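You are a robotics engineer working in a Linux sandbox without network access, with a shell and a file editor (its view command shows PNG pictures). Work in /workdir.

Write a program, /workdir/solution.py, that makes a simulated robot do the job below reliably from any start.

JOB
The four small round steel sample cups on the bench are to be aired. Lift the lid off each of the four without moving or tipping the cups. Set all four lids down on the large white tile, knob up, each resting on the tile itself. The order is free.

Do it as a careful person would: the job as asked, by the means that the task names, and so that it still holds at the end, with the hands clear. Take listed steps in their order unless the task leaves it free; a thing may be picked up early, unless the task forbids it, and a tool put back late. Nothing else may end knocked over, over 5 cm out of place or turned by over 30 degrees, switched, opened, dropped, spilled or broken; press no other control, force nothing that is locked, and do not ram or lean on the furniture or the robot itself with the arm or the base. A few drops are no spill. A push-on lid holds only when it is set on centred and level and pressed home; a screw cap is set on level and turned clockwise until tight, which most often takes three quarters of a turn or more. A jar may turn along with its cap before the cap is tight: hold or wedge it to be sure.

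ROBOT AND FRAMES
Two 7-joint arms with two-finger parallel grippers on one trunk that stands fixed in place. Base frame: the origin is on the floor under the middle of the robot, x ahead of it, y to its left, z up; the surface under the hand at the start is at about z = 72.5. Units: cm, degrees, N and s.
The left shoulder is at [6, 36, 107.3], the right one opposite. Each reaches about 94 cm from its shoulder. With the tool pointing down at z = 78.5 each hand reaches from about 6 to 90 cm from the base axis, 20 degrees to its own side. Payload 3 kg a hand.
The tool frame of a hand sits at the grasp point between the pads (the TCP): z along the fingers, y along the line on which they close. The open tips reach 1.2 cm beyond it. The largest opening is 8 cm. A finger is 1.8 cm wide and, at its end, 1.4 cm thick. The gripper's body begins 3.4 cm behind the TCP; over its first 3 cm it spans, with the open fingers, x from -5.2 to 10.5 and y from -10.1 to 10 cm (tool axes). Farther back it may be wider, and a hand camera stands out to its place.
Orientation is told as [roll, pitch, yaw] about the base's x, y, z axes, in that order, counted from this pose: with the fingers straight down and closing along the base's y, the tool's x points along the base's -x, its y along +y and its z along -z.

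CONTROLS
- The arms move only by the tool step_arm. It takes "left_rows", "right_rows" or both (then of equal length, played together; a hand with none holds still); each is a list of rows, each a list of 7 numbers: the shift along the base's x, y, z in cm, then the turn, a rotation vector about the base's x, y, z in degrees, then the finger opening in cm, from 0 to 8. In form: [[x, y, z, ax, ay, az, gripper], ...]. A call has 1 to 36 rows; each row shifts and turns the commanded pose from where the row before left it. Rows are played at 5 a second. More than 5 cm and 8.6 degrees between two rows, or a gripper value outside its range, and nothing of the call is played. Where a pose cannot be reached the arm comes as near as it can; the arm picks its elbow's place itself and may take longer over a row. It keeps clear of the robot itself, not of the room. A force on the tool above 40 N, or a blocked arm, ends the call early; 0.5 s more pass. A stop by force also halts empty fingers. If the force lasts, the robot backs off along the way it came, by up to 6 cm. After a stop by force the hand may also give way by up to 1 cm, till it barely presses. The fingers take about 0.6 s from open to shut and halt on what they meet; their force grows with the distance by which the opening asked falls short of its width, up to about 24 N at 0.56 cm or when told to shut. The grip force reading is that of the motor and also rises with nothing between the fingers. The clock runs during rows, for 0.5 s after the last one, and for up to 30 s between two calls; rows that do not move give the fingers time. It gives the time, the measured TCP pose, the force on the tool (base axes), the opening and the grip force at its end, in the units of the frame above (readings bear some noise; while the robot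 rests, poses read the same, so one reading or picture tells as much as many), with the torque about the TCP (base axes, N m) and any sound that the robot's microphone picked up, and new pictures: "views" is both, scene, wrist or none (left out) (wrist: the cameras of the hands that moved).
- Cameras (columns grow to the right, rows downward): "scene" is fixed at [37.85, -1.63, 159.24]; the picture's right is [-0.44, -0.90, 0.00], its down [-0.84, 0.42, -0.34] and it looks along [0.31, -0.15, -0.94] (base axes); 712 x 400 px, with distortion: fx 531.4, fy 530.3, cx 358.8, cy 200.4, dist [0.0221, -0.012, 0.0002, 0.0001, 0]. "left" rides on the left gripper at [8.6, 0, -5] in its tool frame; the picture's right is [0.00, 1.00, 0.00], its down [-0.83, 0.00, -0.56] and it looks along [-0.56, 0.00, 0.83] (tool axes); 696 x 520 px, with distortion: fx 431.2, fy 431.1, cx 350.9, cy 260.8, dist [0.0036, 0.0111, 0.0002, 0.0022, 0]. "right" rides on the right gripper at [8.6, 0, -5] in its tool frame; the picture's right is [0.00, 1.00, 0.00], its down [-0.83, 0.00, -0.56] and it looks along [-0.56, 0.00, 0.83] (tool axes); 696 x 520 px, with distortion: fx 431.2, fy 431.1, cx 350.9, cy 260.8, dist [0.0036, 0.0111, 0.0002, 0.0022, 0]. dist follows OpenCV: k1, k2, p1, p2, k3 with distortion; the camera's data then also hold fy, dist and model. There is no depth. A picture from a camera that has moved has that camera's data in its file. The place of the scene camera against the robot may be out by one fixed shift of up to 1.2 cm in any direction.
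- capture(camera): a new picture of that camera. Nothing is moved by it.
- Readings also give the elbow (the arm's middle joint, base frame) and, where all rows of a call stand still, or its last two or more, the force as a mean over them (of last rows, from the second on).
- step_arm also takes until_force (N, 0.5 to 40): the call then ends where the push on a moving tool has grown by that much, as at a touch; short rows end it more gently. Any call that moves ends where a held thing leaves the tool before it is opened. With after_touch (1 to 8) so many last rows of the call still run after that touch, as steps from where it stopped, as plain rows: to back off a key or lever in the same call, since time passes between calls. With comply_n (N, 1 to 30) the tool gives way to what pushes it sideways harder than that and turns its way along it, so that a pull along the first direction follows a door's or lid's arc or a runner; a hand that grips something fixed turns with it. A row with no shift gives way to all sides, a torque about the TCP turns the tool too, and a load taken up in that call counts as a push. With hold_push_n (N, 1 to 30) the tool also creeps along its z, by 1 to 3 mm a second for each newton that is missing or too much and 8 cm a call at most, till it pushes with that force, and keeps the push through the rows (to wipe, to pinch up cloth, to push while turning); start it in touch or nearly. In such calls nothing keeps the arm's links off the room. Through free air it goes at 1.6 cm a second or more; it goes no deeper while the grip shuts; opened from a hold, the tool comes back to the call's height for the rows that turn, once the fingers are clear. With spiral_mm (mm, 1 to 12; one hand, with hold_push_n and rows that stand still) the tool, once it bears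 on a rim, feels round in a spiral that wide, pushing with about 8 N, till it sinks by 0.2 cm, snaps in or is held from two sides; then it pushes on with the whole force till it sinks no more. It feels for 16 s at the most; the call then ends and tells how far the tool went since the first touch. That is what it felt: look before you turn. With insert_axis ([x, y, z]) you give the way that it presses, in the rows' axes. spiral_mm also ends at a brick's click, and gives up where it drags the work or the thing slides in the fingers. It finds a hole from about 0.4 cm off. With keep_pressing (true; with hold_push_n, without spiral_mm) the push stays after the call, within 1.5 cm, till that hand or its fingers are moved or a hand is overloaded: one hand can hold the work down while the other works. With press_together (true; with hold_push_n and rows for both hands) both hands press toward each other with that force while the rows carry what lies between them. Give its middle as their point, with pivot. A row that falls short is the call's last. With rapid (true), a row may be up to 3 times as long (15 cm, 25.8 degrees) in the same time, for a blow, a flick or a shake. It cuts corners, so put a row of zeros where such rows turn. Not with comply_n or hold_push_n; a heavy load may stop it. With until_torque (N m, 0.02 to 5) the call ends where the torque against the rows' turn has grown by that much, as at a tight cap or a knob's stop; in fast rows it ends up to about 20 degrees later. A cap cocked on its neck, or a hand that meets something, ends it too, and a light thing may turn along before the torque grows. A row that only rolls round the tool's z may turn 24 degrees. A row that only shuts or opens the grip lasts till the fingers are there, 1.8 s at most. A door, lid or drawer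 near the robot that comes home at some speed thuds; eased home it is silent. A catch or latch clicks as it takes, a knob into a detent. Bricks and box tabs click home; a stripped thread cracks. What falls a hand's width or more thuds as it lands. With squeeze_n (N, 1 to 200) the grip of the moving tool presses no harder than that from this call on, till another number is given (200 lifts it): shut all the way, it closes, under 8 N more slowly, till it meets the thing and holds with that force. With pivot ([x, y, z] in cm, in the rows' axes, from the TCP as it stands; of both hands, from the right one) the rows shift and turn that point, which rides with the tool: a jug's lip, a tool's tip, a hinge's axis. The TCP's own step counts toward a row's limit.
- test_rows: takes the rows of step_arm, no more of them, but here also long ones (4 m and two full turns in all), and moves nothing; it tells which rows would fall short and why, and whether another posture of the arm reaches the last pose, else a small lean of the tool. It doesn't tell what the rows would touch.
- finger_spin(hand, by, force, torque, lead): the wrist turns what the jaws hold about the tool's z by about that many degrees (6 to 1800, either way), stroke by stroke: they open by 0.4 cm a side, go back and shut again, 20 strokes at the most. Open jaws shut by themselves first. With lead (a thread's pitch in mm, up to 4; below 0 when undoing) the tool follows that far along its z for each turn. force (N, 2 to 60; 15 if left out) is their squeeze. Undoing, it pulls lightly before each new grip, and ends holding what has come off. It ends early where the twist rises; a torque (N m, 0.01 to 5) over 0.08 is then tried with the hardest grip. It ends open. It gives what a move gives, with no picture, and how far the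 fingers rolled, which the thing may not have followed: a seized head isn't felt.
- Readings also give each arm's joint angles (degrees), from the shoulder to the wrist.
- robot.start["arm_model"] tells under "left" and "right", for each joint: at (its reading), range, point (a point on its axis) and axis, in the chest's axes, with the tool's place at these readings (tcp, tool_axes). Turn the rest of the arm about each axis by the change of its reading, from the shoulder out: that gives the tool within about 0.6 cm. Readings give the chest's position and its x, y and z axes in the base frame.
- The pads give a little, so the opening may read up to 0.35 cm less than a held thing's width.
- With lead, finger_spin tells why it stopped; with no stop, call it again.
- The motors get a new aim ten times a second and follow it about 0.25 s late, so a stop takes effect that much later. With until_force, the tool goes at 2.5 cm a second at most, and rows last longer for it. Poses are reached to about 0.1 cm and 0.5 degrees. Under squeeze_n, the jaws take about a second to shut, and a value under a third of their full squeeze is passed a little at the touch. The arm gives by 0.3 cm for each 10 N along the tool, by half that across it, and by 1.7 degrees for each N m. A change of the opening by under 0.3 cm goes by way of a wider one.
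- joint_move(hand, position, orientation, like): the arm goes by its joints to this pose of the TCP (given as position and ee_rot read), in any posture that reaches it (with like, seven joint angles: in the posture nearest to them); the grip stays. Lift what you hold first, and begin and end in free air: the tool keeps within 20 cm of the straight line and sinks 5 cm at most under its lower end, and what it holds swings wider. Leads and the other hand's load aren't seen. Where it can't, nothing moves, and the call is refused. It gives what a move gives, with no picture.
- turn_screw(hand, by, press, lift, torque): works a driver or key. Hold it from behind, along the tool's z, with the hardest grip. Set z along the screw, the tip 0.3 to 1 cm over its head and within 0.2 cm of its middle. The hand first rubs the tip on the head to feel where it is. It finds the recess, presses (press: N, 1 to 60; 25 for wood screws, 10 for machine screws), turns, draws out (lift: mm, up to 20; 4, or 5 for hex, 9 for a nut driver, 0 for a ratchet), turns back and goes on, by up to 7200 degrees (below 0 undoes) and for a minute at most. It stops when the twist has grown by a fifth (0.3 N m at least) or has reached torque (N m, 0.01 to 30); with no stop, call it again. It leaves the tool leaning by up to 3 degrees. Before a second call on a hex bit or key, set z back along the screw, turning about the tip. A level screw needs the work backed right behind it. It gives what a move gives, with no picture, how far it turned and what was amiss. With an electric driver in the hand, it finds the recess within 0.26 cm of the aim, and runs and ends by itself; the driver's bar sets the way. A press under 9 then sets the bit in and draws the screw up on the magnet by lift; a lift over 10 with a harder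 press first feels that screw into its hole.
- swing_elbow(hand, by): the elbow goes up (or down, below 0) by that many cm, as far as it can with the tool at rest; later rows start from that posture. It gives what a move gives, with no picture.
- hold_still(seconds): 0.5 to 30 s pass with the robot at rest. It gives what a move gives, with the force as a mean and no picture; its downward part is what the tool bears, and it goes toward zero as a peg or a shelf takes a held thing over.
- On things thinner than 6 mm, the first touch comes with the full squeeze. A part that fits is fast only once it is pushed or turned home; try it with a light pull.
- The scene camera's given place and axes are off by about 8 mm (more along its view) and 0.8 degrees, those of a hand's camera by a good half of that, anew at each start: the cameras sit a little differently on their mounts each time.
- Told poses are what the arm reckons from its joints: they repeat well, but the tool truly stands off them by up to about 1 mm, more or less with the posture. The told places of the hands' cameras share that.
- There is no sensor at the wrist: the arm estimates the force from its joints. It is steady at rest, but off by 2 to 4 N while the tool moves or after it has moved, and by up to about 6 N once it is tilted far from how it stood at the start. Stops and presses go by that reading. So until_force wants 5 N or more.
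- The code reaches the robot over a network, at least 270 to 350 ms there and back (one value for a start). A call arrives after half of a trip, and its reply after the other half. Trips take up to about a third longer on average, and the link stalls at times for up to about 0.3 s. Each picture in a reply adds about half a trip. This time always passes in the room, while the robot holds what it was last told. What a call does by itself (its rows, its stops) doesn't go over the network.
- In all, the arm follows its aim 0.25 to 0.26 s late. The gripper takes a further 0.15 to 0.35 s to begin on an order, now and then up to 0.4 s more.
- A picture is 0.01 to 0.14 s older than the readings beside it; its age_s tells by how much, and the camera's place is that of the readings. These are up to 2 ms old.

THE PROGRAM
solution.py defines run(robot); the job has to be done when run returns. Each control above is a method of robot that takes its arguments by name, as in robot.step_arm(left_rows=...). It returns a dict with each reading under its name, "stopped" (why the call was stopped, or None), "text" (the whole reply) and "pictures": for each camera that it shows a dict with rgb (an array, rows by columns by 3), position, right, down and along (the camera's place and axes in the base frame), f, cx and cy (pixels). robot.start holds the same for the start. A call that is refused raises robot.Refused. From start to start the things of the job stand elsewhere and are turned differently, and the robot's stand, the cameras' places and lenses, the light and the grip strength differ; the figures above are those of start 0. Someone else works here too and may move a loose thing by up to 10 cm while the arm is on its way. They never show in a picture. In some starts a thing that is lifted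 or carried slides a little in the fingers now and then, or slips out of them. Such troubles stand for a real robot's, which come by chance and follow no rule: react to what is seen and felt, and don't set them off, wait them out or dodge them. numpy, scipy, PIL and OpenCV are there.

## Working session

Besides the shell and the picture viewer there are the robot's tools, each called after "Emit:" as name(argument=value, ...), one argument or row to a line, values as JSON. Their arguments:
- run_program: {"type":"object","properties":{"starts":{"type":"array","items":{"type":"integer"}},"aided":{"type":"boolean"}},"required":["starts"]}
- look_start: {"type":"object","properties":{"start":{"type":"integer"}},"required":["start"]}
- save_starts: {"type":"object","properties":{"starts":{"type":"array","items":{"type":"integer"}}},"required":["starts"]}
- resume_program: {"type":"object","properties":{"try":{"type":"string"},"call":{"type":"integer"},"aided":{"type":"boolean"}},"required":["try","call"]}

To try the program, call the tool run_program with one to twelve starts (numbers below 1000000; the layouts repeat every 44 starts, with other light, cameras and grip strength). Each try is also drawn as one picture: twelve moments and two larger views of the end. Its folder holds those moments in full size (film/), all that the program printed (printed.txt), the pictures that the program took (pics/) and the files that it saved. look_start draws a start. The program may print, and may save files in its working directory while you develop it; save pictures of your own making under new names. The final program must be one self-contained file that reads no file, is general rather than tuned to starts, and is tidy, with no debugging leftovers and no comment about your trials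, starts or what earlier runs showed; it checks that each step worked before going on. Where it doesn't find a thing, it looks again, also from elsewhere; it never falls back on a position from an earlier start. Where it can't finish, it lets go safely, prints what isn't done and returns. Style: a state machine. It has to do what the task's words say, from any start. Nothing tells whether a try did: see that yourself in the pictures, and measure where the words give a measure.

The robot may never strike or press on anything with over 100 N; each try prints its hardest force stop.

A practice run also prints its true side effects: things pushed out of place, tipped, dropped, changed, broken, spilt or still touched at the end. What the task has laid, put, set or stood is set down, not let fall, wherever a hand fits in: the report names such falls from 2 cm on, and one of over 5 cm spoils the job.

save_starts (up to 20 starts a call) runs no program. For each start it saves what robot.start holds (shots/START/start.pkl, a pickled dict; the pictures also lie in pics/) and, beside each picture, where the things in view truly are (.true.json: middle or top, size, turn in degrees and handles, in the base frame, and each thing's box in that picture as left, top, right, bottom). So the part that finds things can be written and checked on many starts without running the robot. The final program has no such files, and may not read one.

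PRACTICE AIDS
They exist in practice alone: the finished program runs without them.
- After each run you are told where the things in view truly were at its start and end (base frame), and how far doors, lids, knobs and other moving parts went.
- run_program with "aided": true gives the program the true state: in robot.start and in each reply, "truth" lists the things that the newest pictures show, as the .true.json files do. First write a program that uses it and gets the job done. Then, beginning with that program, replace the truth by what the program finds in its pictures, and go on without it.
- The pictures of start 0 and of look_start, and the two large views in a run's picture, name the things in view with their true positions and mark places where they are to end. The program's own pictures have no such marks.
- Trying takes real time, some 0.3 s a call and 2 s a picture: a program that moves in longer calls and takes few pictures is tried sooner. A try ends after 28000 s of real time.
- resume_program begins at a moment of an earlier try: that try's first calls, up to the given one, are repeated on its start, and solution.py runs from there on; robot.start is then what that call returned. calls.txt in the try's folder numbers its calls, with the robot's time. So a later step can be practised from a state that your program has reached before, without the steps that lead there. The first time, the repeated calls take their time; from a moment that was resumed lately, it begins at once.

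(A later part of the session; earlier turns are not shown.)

View /workdir/dev/m1.png

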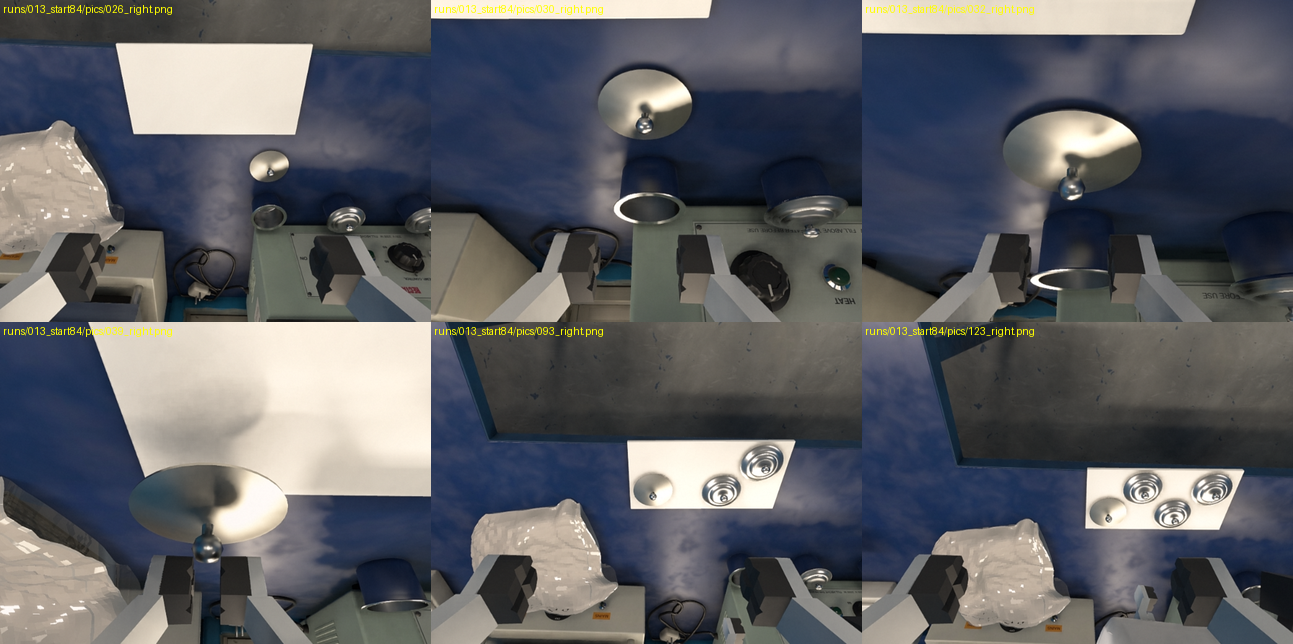

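```bash
cd /workdir && cat dev/part1.py
```

```text
"""Air the four sample cups: lift each lid by its knob and set it on the white tile.

The program is a state machine (class Job). Lengths are in cm, angles in degrees,
places in the base frame unless a name says otherwise.
"""
from dataclasses import dataclass
from enum import Enum
from itertools import combinations

import cv2
import numpy as np
from scipy.optimize import least_squares
from scipy.spatial.transform import Rotation

UP = np.array([0.0, 0.0, 1.0])
RED, BLUE = 0, 2

# The things of the job. A lid's place is the middle of its rim.
LID_COUNT = 4
BENCH_Z = 72.5
TILE_HALF = np.array([12.5, 6.5])
TILE_Z = BENCH_Z + 0.6
LID_RADIUS = 3.24
RIM_OVER_FOOT = 0.27
KNOB_OVER_RIM = 1.88
RIM_ON_CUP = BENCH_Z + 4.07
RIM_ON_TILE = TILE_Z + RIM_OVER_FOOT
RIM_ON_BENCH = BENCH_Z + RIM_OVER_FOOT

# What a picture has to show.
MIN_RIM_SCORE = 0.5
MIN_GLINT = 0.033
MIN_GLINT_ON_TILE = 0.025
MIN_TILE_OUTLINE = 0.45

# Four places on the tile, along and across it, that leave room between the lids and to the edges.
SPOTS = np.array([[-8.4, -2.5], [-2.8, 2.5], [2.8, -2.5], [8.4, 2.5]])
LID_SPACING = 2 * LID_RADIUS + 0.2

# Handling. The hand leans away from the water bath, which stands close behind the cups.
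LEAN = -20.0
TRAVEL_Z = 104.0
TCP_OVER_RIM = 2.65
LIFT = 1.5
CARRY_RIM_Z = RIM_ON_CUP + 0.8
ROW_CLEARANCE = 7.5
MAX_SLIDE = 1.0
WIDE, ROUND_KNOB, SHUT = 8.0, 3.0, 0.0
KNOB_WIDTHS = (0.6, 1.5)
TOUCH_N = 6.0
EASY_REACH = (40.0, 80.0)
HIGH_REACH = 73.0
UPRIGHT_JOINTS = [0.0, 5.0, 0.0, 140.0, 0.0, 35.0, 0.0]
MAX_ATTEMPTS = 14

# A hand camera's nominal mount in the tool frame: place, and rows right, down, along.
MOUNT_PLACE = np.array([8.63, 0.0, -5.02])
MOUNT_AXES = np.array([[0.0, 1.0, 0.0], [-0.8268, 0.0, -0.5625], [-0.5625, 0.0, 0.8268]])
# Three sides of a pad's dark flank, in tool axes with y counted from the pad's face.
PAD_EDGES = np.array([[[0.85, 0.10, 1.149], [0.85, 0.85, 1.149]],
                      [[0.88, 0.947, 0.85], [0.88, 0.947, -0.31]],
                      [[0.88, 0.80, -0.40], [0.88, 0.10, -0.40]]])


# ---------------------------------------------------------------- geometry

def unit(vectors):
    return vectors / np.maximum(np.linalg.norm(vectors, axis=-1, keepdims=True), 1e-9)


def bearing(angle):
    """The level unit vector(s) at this angle from the base's x."""
    angle = np.radians(angle)
    return np.stack([np.cos(angle), np.sin(angle), np.zeros_like(angle)], -1)


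def angle_of(vector):
    return float(np.degrees(np.arctan2(vector[1], vector[0])))


def at_height(point, z):
    return np.array([point[0], point[1], z], float)


def apart(a, b):
    """Distance(s) as seen from above."""
    return np.linalg.norm(np.asarray(a)[..., :2] - np.asarray(b)[..., :2], axis=-1)


def apart_from_line(point, start, end):
    """Distance, as seen from above, to the stretch from start to end."""
    return float(apart(np.linspace(start, end, 100), point).min())


def attitude(pitch, yaw):
    return Rotation.from_euler("xyz", [0.0, pitch, yaw], degrees=True)


def rim_outline(rim):
    return rim + LID_RADIUS * bearing(np.arange(0.0, 360.0, 30.0))


def row_heading(cups):
    """The direction, away from the robot, across the line that most of the cups stand on."""
    lines = []
    for a, b in combinations(cups, 2):
        across = unit(np.cross(UP, b - a))
        across *= np.sign(across @ a)
        lines.append((sum(abs((cup - a) @ across) < 1.5 for cup in cups), apart(a, b), angle_of(across)))
    return max(lines)[2]


@dataclass
class Tile:
    centre: np.ndarray
    angle: float

    @property
    def axes(self):
        return bearing(np.array([self.angle, self.angle + 90.0]))

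    def to_base(self, spots):
        return self.centre + np.asarray(spots) @ self.axes

    def to_spot(self, points):
        return (np.asarray(points) - self.centre) @ self.axes.T

    def inset(self, point):
        """How far a point lies within the nearest edge; below zero if outside."""
        return float(np.min(TILE_HALF - np.abs(self.to_spot(point))))

    def outline(self):
        """Points along the top's edges, and the outward direction at each."""
        spots, outward = [], []
        for axis, sign in ((0, -1), (0, 1), (1, -1), (1, 1)):
            out, along = sign * np.eye(2)[axis], np.eye(2)[1 - axis]
            reach = TILE_HALF[1 - axis] - 0.5
            for s in np.arange(-reach, reach + 0.01, 0.4):
                spots.append(out * TILE_HALF + s * along)
                outward.append(out)
        return self.to_base(spots), np.array(outward) @ self.axes


# ---------------------------------------------------------------- seeing

def sample(image, pixels):
    grid = pixels.reshape(-1, pixels.shape[-2], 2).astype(np.float32)
    values = cv2.remap(image, grid, None, cv2.INTER_LINEAR, borderMode=cv2.BORDER_REPLICATE)
    return values.reshape(pixels.shape[:-1] + image.shape[2:])


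def slopes(image):
    return cv2.Sobel(image, -1, 1, 0) / 8, cv2.Sobel(image, -1, 0, 1) / 8


class View:
    """A picture with its camera. mount: the camera's shift and turn from its told pose."""

    def __init__(self, picture, mount=None):
        self.rgb = cv2.GaussianBlur(np.asarray(picture["rgb"], np.float32), (0, 0), 0.8)
        self.tone = np.sqrt(self.rgb + 20)
        self.told_place = np.array(picture["position"], float)
        self.told_axes = Rotation.from_matrix(
            [picture["right"], picture["down"], picture["along"]]).as_matrix()
        self.focal = np.array([picture["f"], picture.get("fy", picture["f"])])
        self.middle = np.array([picture["cx"], picture["cy"]])
        self.distortion = np.array(picture.get("dist", np.zeros(5)), float)
        self.set_mount(np.zeros(6) if mount is None else mount)

    def set_mount(self, mount):
        self.place = self.told_place + mount[:3] @ self.told_axes
        self.axes = Rotation.from_rotvec(mount[3:], degrees=True).as_matrix().T @ self.told_axes

    def tool_pose(self):
        """TCP and axes (as columns) of the hand that carries this camera."""
        axes = self.told_axes.T @ MOUNT_AXES
        return self.told_place - axes @ MOUNT_PLACE, axes

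    def project(self, points):
        local = (np.asarray(points, float) - self.place) @ self.axes.T
        x, y = (np.clip(local[..., i] / np.maximum(local[..., 2], 1e-3), -1.5, 1.5) for i in (0, 1))
        k1, k2, p1, p2, k3 = self.distortion
        r = x * x + y * y
        gain = 1 + r * (k1 + r * (k2 + r * k3))
        bent = np.stack([x * gain + 2 * p1 * x * y + p2 * (r + 2 * x * x),
                         y * gain + 2 * p2 * x * y + p1 * (r + 2 * y * y)], -1)
        return bent * self.focal + self.middle

    def holds(self, pixels):
        return np.all((pixels > 3) & (pixels < np.array(self.rgb.shape[1::-1]) - 4), axis=-1)

    def pixels_per_cm(self, points):
        return self.focal[0] / np.maximum((points - self.place) @ self.axes[2], 5.0)

    def across(self, points, tangents):
        """Pixels of points on edges, and the picture's direction across each edge."""
        pixels = self.project(points)
        along = unit(self.project(points + 0.02 * tangents) - pixels)
        return pixels, along[..., ::-1] * [1, -1]

    def slant(self, point):
        return np.degrees(np.arctan2(apart(self.place, point), self.place[2] - point[2]))

    def on_level(self, points, z):
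        """Where the lines of sight through points meet that height."""
        rays = points - self.place
        return self.place + rays * (z - self.place[2]) / rays[..., 2:]

    def from_above(self, centre, half, cell):
        """The level square round centre: its points, their tone, and which are in the picture."""
        steps = np.arange(-half, half, cell)
        points = centre + np.dstack(np.meshgrid(steps, steps)) @ np.eye(2, 3)
        pixels = self.project(points)
        return points, sample(self.tone, pixels), self.holds(pixels)

    def edges_near(self, points, tangents, reach, channel=None):
        """The sharpest step within reach (cm) of each edge point: pixels, directions, found.

        With a colour channel, only steps where it brightens toward the tangent's left count."""
        pixels, normals = self.across(points, tangents)
        limit = np.maximum(reach * self.pixels_per_cm(points), 2.0)
        offsets = np.arange(-np.ceil(limit.max()) - 1.5, np.ceil(limit.max()) + 1.6, 0.25)
        profiles = sample(self.tone, pixels[:, None] + normals[:, None] * offsets[:, None])
        change, offsets = profiles[:, 8:] - profiles[:, :-8], offsets[4:-4]
        steps = np.linalg.norm(change, axis=2) if channel is None else change[..., channel]
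        crest = (steps >= np.roll(steps, 1, 1)) & (steps >= np.roll(steps, -1, 1))
        steps = np.where(crest & (np.abs(offsets) <= limit[:, None]), steps, 0)
        hits = pixels + normals * offsets[steps.argmax(1), None]
        return hits, normals, (steps.max(1) > 0.7) & self.holds(hits) & self.holds(pixels)


def fit_edges(view, model, start, reaches, prior, channel=None):
    """Fit the values of model(values) -> (points, tangents, weights) to the picture's edges.

    Gives the values, and for each model point whether an edge bears it out."""
    values = np.array(start, float)
    for reach in reaches:
        points, tangents, weights = model(values)
        hits, normals, found = view.edges_near(points, tangents, reach, channel)

        def misses(trial):
            return np.sum((view.project(model(trial)[0]) - hits) * normals, 1) * weights

        def softened(trial):
            miss = misses(trial)[found]
            return np.r_[np.sign(miss) * np.sqrt(np.log1p(miss ** 2)), prior(trial)]

        values = least_squares(softened, values, max_nfev=30).x
    return values, found & (np.abs(misses(values)) < 1.6)


def pad_outline(view, opening, count):
    share = np.linspace(0, 1, count)[None, :, None]
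    points = (PAD_EDGES[:, :1] * (1 - share) + PAD_EDGES[:, 1:] * share).reshape(-1, 3)
    points[:, 1] += opening / 2
    tangents = np.repeat(unit(PAD_EDGES[:, 1] - PAD_EDGES[:, 0]), count, 0)
    tcp, axes = view.tool_pose()
    mirror = np.array([1, -1, 1])
    return tcp + np.r_[points, points * mirror] @ axes.T, np.r_[tangents, -tangents * mirror] @ axes.T


class MountFinder:
    """Works out how a hand camera truly sits, from where its pictures show the two pads."""

    PICTURES = 7

    def __init__(self):
        sideways, depth = np.arange(-1.4, 1.41, 0.05), np.arange(-1.8, 1.81, 0.1)
        z, y, x = np.meshgrid(depth, sideways, sideways, indexing="ij")
        self.shifts = np.stack([x, y, z], -1).reshape(len(depth), -1, 3)
        self.scores = np.zeros(self.shifts.shape[:2])
        self.shots = []
        self.mount = np.zeros(6)
        self.sure = False

    def add(self, picture, opening):
        if self.sure and len(self.shots) >= self.PICTURES:
            return
        view = View(picture)
        self.shots.append((view, opening))
        points, tangents = pad_outline(view, opening, 4)
        normals = view.across(points, tangents)[1]
        gradient = np.dstack(slopes(cv2.GaussianBlur(view.tone[..., BLUE], (0, 0), 1.5)))
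        for scores, shifts in zip(self.scores, self.shifts):
            seen = sample(gradient, view.project(points - (shifts @ view.told_axes)[:, None]))
            scores += np.tanh(np.sum(seen * normals, 2) / 0.3).mean(1)
        start = np.r_[self.shifts.reshape(-1, 3)[self.scores.argmax()], 0, 0, 0]
        fits = [self.refine(start, *shot) for shot in self.shots]
        good = [mount for mount, borne in fits if borne.mean() > 0.5]
        self.sure = len(good) >= 2
        if good:
            self.mount = np.median(good, axis=0)

    @staticmethod
    def refine(start, view, opening):
        points, tangents = pad_outline(view, opening, 12)

        def model(mount):
            view.set_mount(mount)
            return points, tangents, 1.0

        return fit_edges(view, model, start, (0.1, 0.06), lambda m: m[3:] * [20, 10, 2], BLUE)


def fit_tile(view, guess):
    """The tile near a guess, and the share of its outline that is borne out."""
    points, outward = guess.outline()
    # Where the camera sees the tile's flank, the step may be at the flank's top or foot.
    flank = np.sum((view.place - points) * outward, 1) > 0
    weights = np.where(flank, 3.0 / view.pixels_per_cm(points), 1.0)

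    def model(values):
        edge, out = Tile(at_height(values, TILE_Z), values[2]).outline()
        return edge - 0.3 * flank[:, None] * UP, np.cross(UP, out), weights

    start = np.r_[guess.centre[:2], guess.angle]
    values, borne = fit_edges(view, model, start, (0.6, 0.3), lambda v: v - start, RED)
    return Tile(at_height(values, TILE_Z), values[2]), borne.mean()


def find_tile(view, around, half):
    """Search for a white oblong of the tile's size on a darker ground; None if there is none."""
    cell = 0.4
    points, tone, seen = view.from_above(at_height(around, TILE_Z), half, cell)
    gx, gy = slopes(cv2.GaussianBlur(tone.min(2), (0, 0), 0.8))
    gain = (seen / np.maximum(np.hypot(gx, gy), 0.7)).astype(np.float32)
    size = int(np.linalg.norm(TILE_HALF) / cell) + 1
    best = []
    for angle in np.arange(0.0, 180.0, 3.0):
        edge, outward = Tile(np.zeros(3), angle).outline()
        columns, rows = np.round(edge[:, :2] / cell).astype(int).T + size
        kernel = np.zeros((2 * size + 1, 2 * size + 1, 2), np.float32)
        np.add.at(kernel, (rows, columns), -outward[:, :2] / len(edge))
        scores = sum(cv2.filter2D(g * gain, -1, kernel[..., i].copy(), borderType=cv2.BORDER_CONSTANT)
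                     for i, g in enumerate((gx, gy)))
        best.append((scores.max(), Tile(points.reshape(-1, 3)[scores.argmax()], angle)))
    tile, borne = fit_tile(view, max(best, key=lambda entry: entry[0])[1])
    return tile if borne > MIN_TILE_OUTLINE else None


def rim_candidates(view, centre, half):
    """Level circles of a lid's size at centre's height, as (score, middle); a full one scores 1."""
    cell = 0.15
    points, tone, seen = view.from_above(centre, half, cell)
    gx, gy = slopes(cv2.GaussianBlur(tone, (0, 0), 0.6))
    gain = (seen / (np.sum(gx * gx + gy * gy, 2) + 0.3 ** 2)).astype(np.float32)
    size = int(LID_RADIUS / cell) + 3
    x, y = np.meshgrid(*[np.arange(-size, size + 1)] * 2)
    ring = np.exp(-0.5 * ((np.hypot(x, y) - LID_RADIUS / cell) / 0.6) ** 2)
    ring, twice = ring / ring.sum(), 2 * np.arctan2(y, x)
    scores = sum(cv2.filter2D(field * gain, -1, ring * wave, borderType=cv2.BORDER_CONSTANT)
                 for field, wave in ((np.sum(gx * gx - gy * gy, 2), np.cos(twice)),
                                     (np.sum(2 * gx * gy, 2), np.sin(twice))))
    peaks = (scores >= cv2.dilate(scores, np.ones((size, size), np.uint8))) & (scores > MIN_RIM_SCORE)
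    return zip(scores[peaks], points[peaks])


def knob_glint(view, knob):
    """Fine contrast, in its weakest direction, where a knob should show; an open cup has little."""
    x, y = np.meshgrid(*[np.arange(-1.0, 1.01, 0.06)] * 2)
    pixels = view.project(knob) + np.dstack([x, y]) * view.pixels_per_cm(knob)
    patch = cv2.GaussianBlur(np.log(sample(view.rgb, pixels).mean(2) + 20), (0, 0), 1.0)
    gradients = np.dstack(slopes(patch))[np.hypot(x, y) < 0.6]
    return float(np.sqrt(max(np.linalg.eigvalsh(np.cov(gradients.T))[0], 0)))


def fit_rim(view, guess):
    """A level lid's rim near a guess, and the share of the rim's near half that is borne out."""
    turn = np.arange(-180.0, 180.0, 4.0)
    outward = bearing(angle_of(view.place - guess) + turn)
    shown = np.abs(turn) <= (180 if view.slant(guess) < 45 else 110)
    outward, turn = outward[shown], turn[shown]
    rim, borne = fit_edges(view, lambda c: (c + LID_RADIUS * outward, np.cross(UP, outward), 1.0), guess,
                           (0.18, 0.1), lambda c: (c - guess) / [1.0, 1.0, 0.01])
    return at_height(rim, guess[2]), borne[np.abs(turn) <= 90].mean()


def find_lids(view, tile, around, radius):
    """The lids that lie knob up on a cup, the tile or the bench round a place, surest first."""
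    found = []
    for z in (RIM_ON_CUP, RIM_ON_TILE, RIM_ON_BENCH):
        for score, guess in rim_candidates(view, at_height(around, z), radius + LID_RADIUS):
            over_tile = tile.inset(view.on_level(guess, RIM_ON_TILE)) > 0
            least_glint = MIN_GLINT_ON_TILE if over_tile else MIN_GLINT
            if (over_tile == (z == RIM_ON_TILE) and apart(guess, around) < radius
                    and view.holds(view.project(rim_outline(guess))).all()
                    and knob_glint(view, guess + KNOB_OVER_RIM * UP) > least_glint):
                rim, borne = fit_rim(view, guess)
                found.append((score + borne, rim))
    lids = []
    for _, rim in sorted(found, key=lambda entry: -entry[0]):
        if all(apart(view.on_level(rim, lid[2]), lid) > LID_RADIUS for lid in lids):
            lids.append(rim)
    return lids


def in_plain_view(view, rim):
    """Whether a lid here would show whole in a hand camera's picture, clear of the fingers."""
    pixels = view.project(rim_outline(rim))
    return view.holds(pixels).all() and pixels[:, 1].max() < 0.7 * len(view.rgb) and view.slant(rim) < 48


def spot_is_free(view, held_rim):
    """Whether bare tile shows under a held lid: nothing blue like the bench, and no sharp edge."""
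    points, tone, seen = view.from_above(at_height(held_rim, TILE_Z), LID_RADIUS + 0.5, 0.1)
    unhidden = apart(view.on_level(points, held_rim[2] - MAX_SLIDE), held_rim) > LID_RADIUS + 0.6
    spot = seen & unhidden & (apart(points, held_rim) < LID_RADIUS)
    gx, gy = slopes(cv2.GaussianBlur(tone, (0, 0), 1.0))
    bare = (np.sum(gx * gx + gy * gy, 2) < 1.0) & (tone[..., RED] > 0.92 * tone[..., BLUE])
    return spot.any() and bare[spot].mean() > 0.95
```

```bash
cd /workdir && cat -n dev/part2.py
```

```text
     1	
     2	
     3	# ---------------------------------------------------------------- moving
     4	
     5	class Arm:
     6	    """One arm with its gripper and camera. A pose is a pair of place and attitude."""
     7	
     8	    def __init__(self, robot, name, side):
     9	        self.robot, self.name, self.side = robot, name, side
    10	        self.shoulder = np.array([6.0, 36.0 * side, 0.0])
    11	        self.parking = (np.array([30.0, 52.0 * side, TRAVEL_Z]), attitude(0, 0))
    12	        self.reply = robot.start
    13	        self.pose = self.read_pose()
    14	        self.opening = WIDE
    15	        self.camera = MountFinder()
    16	        self.camera.add(robot.start["pictures"][name], self.read("gripper_width"))
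    17	
    18	    def read(self, reading):
    19	        return np.array(self.reply[f"{self.name}_{reading}"], float)
    20	
    21	    def read_pose(self):
    22	        return self.read("position"), Rotation.from_euler("xyz", self.read("ee_rot"), degrees=True)
    23	
    24	    @property
    25	    def holds_knob(self):
    26	        return self.opening == SHUT and KNOB_WIDTHS[0] < self.read("gripper_width") < KNOB_WIDTHS[1]
    27	
    28	    @property
    29	    def is_high(self):
    30	        return self.pose[0][2] > TRAVEL_Z - 3
    31	
    32	    def at_ease(self, place):
    33	        """Whether the arm works here neither folded up nor stretched out."""
    34	        return EASY_REACH[0] < apart(self.shoulder, place) < EASY_REACH[1]
    35	
    36	    def rows(self, poses, stride, swing):
    37	        """Rows that lead through the poses, none of them over stride (cm) or swing (degrees)."""
    38	        rows = []
    39	        for start, end in zip([self.pose] + poses, poses):
    40	            shift, turn = end[0] - start[0], (end[1] * start[1].inv()).as_rotvec(degrees=True)
    41	            count = int(max(np.linalg.norm(shift) / stride, np.linalg.norm(turn) / swing)) + 1
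    42	            rows += [np.r_[shift / count, turn / count, self.opening].tolist()] * count
    43	        return rows
    44	
    45	    def play(self, rows, **options):
    46	        self.reply = self.robot.step_arm(**{f"{self.name}_rows": rows}, **options)
    47	
    48	    def reaches(self, poses):
    49	        reply = self.robot.test_rows(**{f"{self.name}_rows": self.rows(poses, 200.0, 180.0)})
    50	        return "short" not in reply["text"]
    51	
    52	    def follow(self, poses, stride=4.0, **options):
    53	        """Go through the poses; gives the distance that is left to the last one."""
    54	        rows = self.rows(poses, stride, 7.0)
    55	        for first in range(0, len(rows), 36):
    56	            self.play(rows[first:first + 36], **options)
    57	            if self.reply["stopped"]:
    58	                break
    59	        left = float(np.linalg.norm(self.read("position") - poses[-1][0]))
    60	        fell_short = self.reply["stopped"] or "out of reach" in self.reply["text"] or left > 0.6
    61	        self.pose = self.read_pose() if fell_short else poses[-1]
    62	        return left if fell_short else 0.0
    63	
    64	    def go_to_height(self, z, stride=4.0, **options):
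    65	        return self.follow([(at_height(self.pose[0], z), self.pose[1])], stride, **options)
    66	
    67	    def feel_down_to(self, z):
    68	        """Sink till that height or a touch; gives the height that is left."""
    69	        return self.go_to_height(z, 0.5, until_force=TOUCH_N)
    70	
    71	    def grip(self, opening):
    72	        self.opening = opening
    73	        self.play([[0.0] * 6 + [opening]])
    74	
    75	    def travel(self, pose):
    76	        """Go to a high pose, rising first so as to pass over all that stands on the bench."""
    77	        for _ in range(3):
    78	            self.follow([(at_height(self.pose[0], TRAVEL_Z), pose[1]), pose])
    79	            if self.is_high:
    80	                break
    81	
    82	    def unwind(self):
    83	        """In free air, bring a twisted arm back toward the upright posture, which reaches best."""
    84	        if not self.is_high or abs(self.read("joint angles")[2]) < 40:
    85	            return
    86	        try:
    87	            self.reply = self.robot.joint_move(
    88	                hand=self.name, position=self.pose[0].tolist(), like=UPRIGHT_JOINTS,
    89	                orientation=self.pose[1].as_euler("xyz", degrees=True).tolist())
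    90	        except self.robot.Refused:
    91	            return
    92	        self.pose = self.read_pose()
    93	
    94	    def look(self):
    95	        """A view from the hand. Its camera data also tell the hand's pose, finer than a reading."""
    96	        picture = self.robot.capture(camera=self.name)["pictures"][self.name]
    97	        if self.opening != SHUT and abs(self.read("gripper_width") - self.opening) < 0.1:
    98	            self.camera.add(picture, self.opening)
    99	        view = View(picture, self.camera.mount)
   100	        place, axes = view.tool_pose()
   101	        self.pose = place, Rotation.from_matrix(axes @ np.diag([-1.0, 1.0, -1.0]))
   102	        return view
   103	
   104	
   105	# ---------------------------------------------------------------- the job
   106	
   107	class State(Enum):
   108	    """Each state is named for the method of Job that carries it out and gives the next one."""
   109	
   110	    CLEAR_VIEW = "clear_view"
   111	    SEEK_TILE = "seek_tile"
   112	    SURVEY = "survey"
   113	    CHOOSE = "choose"
   114	    AIM = "aim"
   115	    GRASP = "grasp"
   116	    CARRY = "carry"
   117	    SET_DOWN = "set_down"
   118	    PUT_BACK = "put_back"
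   119	    RELEASE = "release"
   120	    FINISH = "finish"
   121	    END = "end"
   122	
   123	
   124	class Job:
   125	    def __init__(self, robot):
   126	        self.robot = robot
   127	        self.arms = [Arm(robot, "right", -1), Arm(robot, "left", 1)]
   128	        self.arm = self.arms[0]  # the one at work; the other is parked
   129	        self.tile = None
   130	        self.cups = []
   131	        self.lids = []
   132	        self.lid = None  # where the lid that is being moved lay
   133	        self.goal = None  # the hand's pose over that lid's spot on the tile
   134	        self.tried = []  # where the lid lay at each attempt
   135	        self.tile_searches = 0
   136	
   137	    def run(self):
   138	        state = State.CLEAR_VIEW
   139	        while state is not State.END:
   140	            try:
   141	                state = getattr(self, state.value)()
   142	            except self.robot.Refused as refusal:
   143	                print(f"The robot refused a call in {state.name}: {refusal}")
   144	                state = State.END if state is State.FINISH else State.FINISH
   145	        self.report()
   146	
   147	    # States
   148	
   149	    def clear_view(self):
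   150	        for arm in self.arms:
   151	            arm.travel(arm.parking)
   152	        return State.SEEK_TILE
   153	
   154	    def seek_tile(self):
   155	        """Find the tile roughly: with the scene camera or, failing that, with the hands'."""
   156	        self.tile_searches += 1
   157	        for view in self.wide_views():
   158	            self.tile = find_tile(view, np.array([55.0, 0.0]), 60.0)
   159	            if self.tile:
   160	                self.use(self.arm_nearest_tile())
   161	                return State.SURVEY
   162	        return State.FINISH
   163	
   164	    def survey(self):
   165	        """Measure the tile and the lids from above, looking round till all lids are known."""
   166	        view = self.measure_tile()
   167	        if view is None:
   168	            self.tile = None
   169	            return State.CLEAR_VIEW if self.tile_searches < 4 else State.FINISH
   170	        self.note_lids(view)
   171	        leftward = bearing(self.heading + 90)
   172	        side = -1 if sum((cup - self.tile.centre) @ leftward for cup in self.cups) < 0 else 1
   173	        for ahead, aside in ((0, 18), (0, -18), (4, 0), (0, 34), (0, -34), (-16, 12), (-16, -12)):
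   174	            if len(self.lids) == LID_COUNT:
   175	                break
   176	            self.note_lids(self.look_from_above(ahead, aside * side))
   177	        return State.CHOOSE
   178	
   179	    def choose(self):
   180	        """Pick the next lid, a free spot for it and an arm that reaches both."""
   181	        if len(self.tried) >= MAX_ATTEMPTS:
   182	            return State.FINISH
   183	        for lid, arm, spot in self.moves():
   184	            for turn in (0, -30 * arm.side):
   185	                goal = at_height(spot, CARRY_RIM_Z + TCP_OVER_RIM), attitude(LEAN, self.heading + turn)
   186	                if arm.reaches(self.whole_way(lid, goal)):
   187	                    self.use(arm)
   188	                    self.lid, self.goal = lid, goal
   189	                    self.tried.append(lid)
   190	                    return State.AIM
   191	        return State.FINISH
   192	
   193	    def aim(self):
   194	        """Find the lid again from close by, then once more from just above its knob."""
   195	        self.lids = self.lids_but(self.lid)
   196	        self.arm.opening = ROUND_KNOB
   197	        self.arm.follow(self.way_in(self.lid))
   198	        found = find_lids(self.arm.look(), self.tile, self.lid, 2.5)
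   199	        if not found:
   200	            return self.trouble("the lid is not where it was seen", State.SURVEY)
   201	        left = self.arm.follow([self.pose_at(found[0], 2.7, 0.5)], 2.0)
   202	        self.lid, borne = fit_rim(self.arm.look(), found[0])
   203	        if left or borne < 0.4:
   204	            return self.trouble("the lid is not under the hand", State.SURVEY)
   205	        return State.GRASP
   206	
   207	    def grasp(self):
   208	        poses = [self.pose_at(self.lid, 1.2), self.pose_at(self.lid)]
   209	        if self.arm.follow(poses, 0.5, until_force=TOUCH_N) > 0.4:
   210	            return self.trouble("the fingers met something above the knob", State.RELEASE)
   211	        self.arm.grip(SHUT)
   212	        if not self.arm.holds_knob:
   213	            return self.trouble("the fingers did not shut on a knob", State.RELEASE)
   214	        return State.CARRY
   215	
   216	    def carry(self):
   217	        lifted, *onward = self.way_over(self.lid, self.goal)
   218	        left = self.arm.follow([lifted], 0.6)
   219	        if self.arm.holds_knob and not left:
   220	            left = self.arm.follow(onward, 2.0)
   221	        if not self.arm.holds_knob:
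   222	            return self.trouble("the lid slipped out of the fingers", State.RELEASE)
   223	        if left:
   224	            return self.trouble("the hand did not get to the tile", State.PUT_BACK)
   225	        if not spot_is_free(self.arm.look(), self.goal[0] - TCP_OVER_RIM * UP):
   226	            return self.trouble("there is no bare tile under the lid", State.PUT_BACK)
   227	        return State.SET_DOWN
   228	
   229	    def set_down(self):
   230	        left = self.arm.feel_down_to(RIM_ON_TILE + TCP_OVER_RIM - 0.1)
   231	        if self.arm.holds_knob and left > MAX_SLIDE + 0.4:
   232	            return self.trouble("the lid met something above the tile", State.PUT_BACK)
   233	        return State.RELEASE
   234	
   235	    def put_back(self):
   236	        """Return the held lid to where it lay, the one place that is known to take it."""
   237	        way = self.way_over(self.lid, self.arm.pose)
   238	        self.arm.follow(way[::-1], 2.0)
   239	        if self.arm.holds_knob:
   240	            self.arm.feel_down_to(self.lid[2] + TCP_OVER_RIM)
   241	        return State.RELEASE
   242	
   243	    def release(self):
   244	        self.let_go()
   245	        return State.SURVEY
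   246	
   247	    def finish(self):
   248	        if self.arm.holds_knob:
   249	            self.arm.feel_down_to(RIM_ON_BENCH + TCP_OVER_RIM)
   250	        if not self.arm.is_high:
   251	            self.let_go()
   252	            self.arm.go_to_height(TRAVEL_Z)
   253	        return State.END
   254	
   255	    # Steps that the states share
   256	
   257	    @staticmethod
   258	    def trouble(what, state):
   259	        print(f"Trying again: {what}.")
   260	        return state
   261	
   262	    def report(self):
   263	        if self.tile is None:
   264	            print("Not done: the white tile was not found.")
   265	            return
   266	        astray = [lid for lid in self.lids if not self.rests_on_tile(lid)]
   267	        for lid in astray:
   268	            print(f"Not done: the lid at x {lid[0]:.0f}, y {lid[1]:.0f} does not rest on the tile.")
   269	        if len(self.lids) < LID_COUNT:
   270	            print(f"Not done: {LID_COUNT - len(self.lids)} of the lids could not be found knob up.")
   271	        elif not astray:
   272	            print("Done: all four lids rest on the tile, knob up.")
   273	
   274	    def use(self, arm):
   275	        if arm is not self.arm:
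   276	            self.arm.travel(self.arm.parking)
   277	            self.arm = arm
   278	
   279	    def let_go(self):
   280	        self.arm.grip(ROUND_KNOB)
   281	        if self.arm.read("gripper_width") < ROUND_KNOB - 0.5:
   282	            self.arm.grip(ROUND_KNOB)
   283	        self.arm.go_to_height(self.arm.pose[0][2] + 3.0, 1.1)
   284	
   285	    def wide_views(self):
   286	        """Views of the bench, each taken only when the one before has not served."""
   287	        for _ in range(2):
   288	            yield View(self.robot.capture(camera="scene")["pictures"]["scene"])
   289	        for arm in self.arms:
   290	            self.use(arm)
   291	            for aside, yaw in ((35, 20), (25, 0), (0, 0)):
   292	                arm.travel((np.array([32.0, aside * arm.side, TRAVEL_Z]), attitude(0, yaw * arm.side)))
   293	                yield arm.look()
   294	
   295	    def look_from_above(self, ahead, aside):
   296	        place = self.tile.centre + ahead * bearing(self.heading) + aside * bearing(self.heading + 90)
   297	        too_far = max(apart(self.arm.shoulder, place) - HIGH_REACH, 0)
   298	        place -= too_far * bearing(angle_of(place - self.arm.shoulder))
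   299	        self.arm.opening = WIDE
   300	        self.arm.travel((at_height(place, TRAVEL_Z), attitude(0, self.heading)))
   301	        return self.arm.look()
   302	
   303	    def measure_tile(self):
   304	        """Update the tile from over it; gives the view that showed it, or None."""
   305	        for _ in range(3):
   306	            view = self.look_from_above(-5, 0)
   307	            tile = find_tile(view, self.tile.centre, 32.0)
   308	            if tile is None:
   309	                return None
   310	            self.tile = tile
   311	            if view.holds(view.project(tile.outline()[0])).mean() > 0.9:
   312	                break
   313	            self.use(self.arm_nearest_tile())
   314	        self.arm.unwind()
   315	        return view
   316	
   317	    def note_lids(self, view):
   318	        """Take in the lids that a view shows, and keep those that it could not have shown."""
   319	        seen = [lid for lid in find_lids(view, self.tile, self.arm.pose[0], 34.0)
   320	                if self.before_row(lid) > -LID_RADIUS and view.slant(lid) < 55]
   321	        unseen = [lid for lid in self.lids if not in_plain_view(view, lid)
   322	                  and all(apart(lid, other) > LID_RADIUS for other in seen)]
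   323	        self.lids = (seen + unseen)[:LID_COUNT]
   324	        self.cups += [lid for lid in seen if lid[2] == RIM_ON_CUP
   325	                      and all(apart(lid, cup) > LID_RADIUS for cup in self.cups)]
   326	
   327	    # Planning
   328	
   329	    @property
   330	    def heading(self):
   331	        """The direction in which the hand faces the cups; across the tile till they are known."""
   332	        return row_heading(self.cups if len(self.cups) > 1 else self.tile.to_base([[0, 0], [1, 0]]))
   333	
   334	    def arm_nearest_tile(self):
   335	        return min(self.arms, key=lambda arm: apart(arm.shoulder, self.tile.centre))
   336	
   337	    def before_row(self, point):
   338	        """How far a point lies in front of the row of cups."""
   339	        if len(self.cups) < 2:
   340	            return np.inf
   341	        return float(np.max((np.array(self.cups) - point) @ bearing(self.heading)))
   342	
   343	    def lids_but(self, lid):
   344	        return [other for other in self.lids if other is not lid]
   345	
   346	    def rests_on_tile(self, lid):
   347	        return (self.tile.inset(lid) > LID_RADIUS - 0.1
   348	                and all(apart(lid, other) > 2 * LID_RADIUS for other in self.lids_but(lid)))
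   349	
   350	    def free_spots(self, lid):
   351	        return [spot for spot in self.tile.to_base(SPOTS)
   352	                if all(apart(spot, other) > LID_SPACING for other in self.lids_but(lid))]
   353	
   354	    def lids_to_move(self):
   355	        """The lids that are not on the tile yet and, if they find no room, those in their way."""
   356	        lids = [lid for lid in self.lids if not self.rests_on_tile(lid)]
   357	        if lids and not any(self.free_spots(lid) for lid in lids):
   358	            return [lid for lid in self.lids if apart(self.tile.to_base(SPOTS), lid).min() > 0.7]
   359	        return lids
   360	
   361	    def moves(self):
   362	        """Each choice of lid, arm and spot, best first. An arm works from its own side inward."""
   363	        def rank(move):
   364	            lid, arm, spot = move
   365	            inward = bearing(self.heading - 90 * arm.side)
   366	            return (sum(apart(lid, old) < 1.5 for old in self.tried), lid[2],
   367	                    not (arm.at_ease(lid) and arm.at_ease(spot)), arm is not self.arm,
   368	                    lid @ inward, spot @ inward)
   369	
   370	        return sorted(((lid, arm, spot) for lid in self.lids_to_move() for arm in self.arms
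   371	                       for spot in self.free_spots(lid)), key=rank)
   372	
   373	    def pose_at(self, lid, higher=0.0, back=0.0):
   374	        """The pose that grips this lid's knob, or one higher and farther back."""
   375	        place = lid + (TCP_OVER_RIM + higher) * UP - back * bearing(self.heading)
   376	        return place, attitude(LEAN, self.heading)
   377	
   378	    def way_in(self, lid):
   379	        """High over the bench, then down to where the hand's camera sees the lid well."""
   380	        place, leaning = self.pose_at(lid, back=8.0)
   381	        return [(at_height(place, TRAVEL_Z), leaning), self.pose_at(lid, 9.0, 3.0)]
   382	
   383	    def way_over(self, lid, goal):
   384	        """Up, out of the row and low over the bench to the goal, with room for the lid to slide."""
   385	        start = self.pose_at(lid, RIM_ON_CUP + LIFT - lid[2])
   386	        clear = self.pose_at(lid, RIM_ON_CUP + LIFT - lid[2], max(ROW_CLEARANCE - self.before_row(lid), 0))
   387	        way = [start, clear, (at_height(goal[0], CARRY_RIM_Z + TCP_OVER_RIM), goal[1])]
   388	        blocked = any(other[2] == RIM_ON_CUP and apart_from_line(other, clear[0], goal[0]) < LID_SPACING
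   389	                      for other in self.lids_but(lid))
   390	        return [(place + 3.0 * blocked * UP, turn) for place, turn in way]
   391	
   392	    def whole_way(self, lid, goal):
   393	        """The poses for moving one lid, with a little to spare."""
   394	        down_and_up = [(at_height(goal[0], RIM_ON_BENCH + TCP_OVER_RIM + z), goal[1]) for z in (0, 6)]
   395	        return self.way_in(lid) + [self.pose_at(lid, -0.5, -0.5)] + self.way_over(lid, goal) + down_and_up
   396	
   397	
   398	def run(robot):
   399	    Job(robot).run()
```

```bash
cd /workdir && cat dev/trace.py dev/tr.sh dev/lint.py; ls runs dev
```

```text
def _trace():
    np.set_printoptions(precision=2, suppress=True, linewidth=200)
    log = open("trace.txt", "w", buffering=1)
    def wrap(cls, name, tell):
        f = getattr(cls, name)
        def g(self, *a, **k):
            r = f(self, *a, **k); print(name, *tell(self, r), file=log); return r
        setattr(cls, name, g)
    for st in State:
        if st is not State.END:
            wrap(Job, st.value, lambda j, r: ("=>", r.name, j.arm.name, j.tile, np.array(j.lids).round(2).tolist(), j.lid))
    for name in ("play", "unwind"):
        wrap(Arm, name, lambda a, r: (a.name, a.reply["time_s"], *[a.read(k) for k in ("position", "ee_rot", "gripper_width", "contact_force", "joint angles")],
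             [l for l in a.reply["text"].split("\n") if not l.startswith(("left_", "right_", "chest", "time_s")) and "joints allow" not in l]))
_trace()
#!/bin/bash
# tr.sh run pattern before after : compact trace excerpt
sed 's/Tile(centre=array//; s/angle=np.float64(\([0-9]*\.[0-9]\)[0-9]*)/\1/; s/  */ /g; s/the force on the tool changed by as much as was asked.*/TOUCH/' /workdir/runs/$1/trace.txt | grep -B${3:-0} -A${4:-0} -- "$2" | cut -c1-${5:-230}
import re,ast,builtins
s=open('/workdir/solution.py').read();t=ast.parse(s)
defined={n.name for n in ast.walk(t) if isinstance(n,(ast.FunctionDef,ast.ClassDef))}|{n.attr for n in ast.walk(t) if isinstance(n,ast.Attribute) and isinstance(n.ctx,ast.Store)}|{n.id for n in ast.walk(t) if isinstance(n,ast.Name) and isinstance(n.ctx,ast.Store)}|{n.arg for n in ast.walk(t) if isinstance(n,ast.arg)}|{n.asname or n.name for n in ast.walk(t) if isinstance(n,ast.alias)}
defined|={n.name for n in ast.walk(t) if isinstance(n,ast.ExceptHandler) and n.name}
print('undefined attrs',set(re.findall(r'\b(?:self|arm|view|tile|State)\.(\w+)',s))-defined)
print('undefined names',{n.id for n in ast.walk(t) if isinstance(n,ast.Name)}-defined-set(dir(builtins)))
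print('used once',[d for d in defined if len(re.findall(r'\b'+d+r'\b',s))<2])
print('long lines',[i+1 for i,l in enumerate(s.split('\n')) if len(l)>110],len(s.split('\n')))
dev:
R.pkl
aided.py
ba.py
cam.py
data.py
fing.py
lib.py
lint.py
m1.png
m2.png
mont.py
mounts.pkl
o1.txt
o2.txt
part1.py
part2.py
showlog.py
summ.py
t1.py
t10.py
t2.py
t3.py
t4.py
t5.py
t6.py
t7.py
t8.py
t9.py
tr.sh
trace.py
vis0.py

runs:
004_start2
005_start0
006_start1
006_start11
006_start15
006_start17
006_start22
006_start28
006_start3
006_start34
006_start40
006_start42
006_start5
006_start7
007_start22
008_start22
009_start22
010_start51
010_start66
010_start78
010_start84
011_start66
012_start110
012_start45
012_start50
012_start51
012_start55
012_start59
012_start61
012_start72
012_start77
012_start78
012_start84
012_start86
013_start78
013_start84
```

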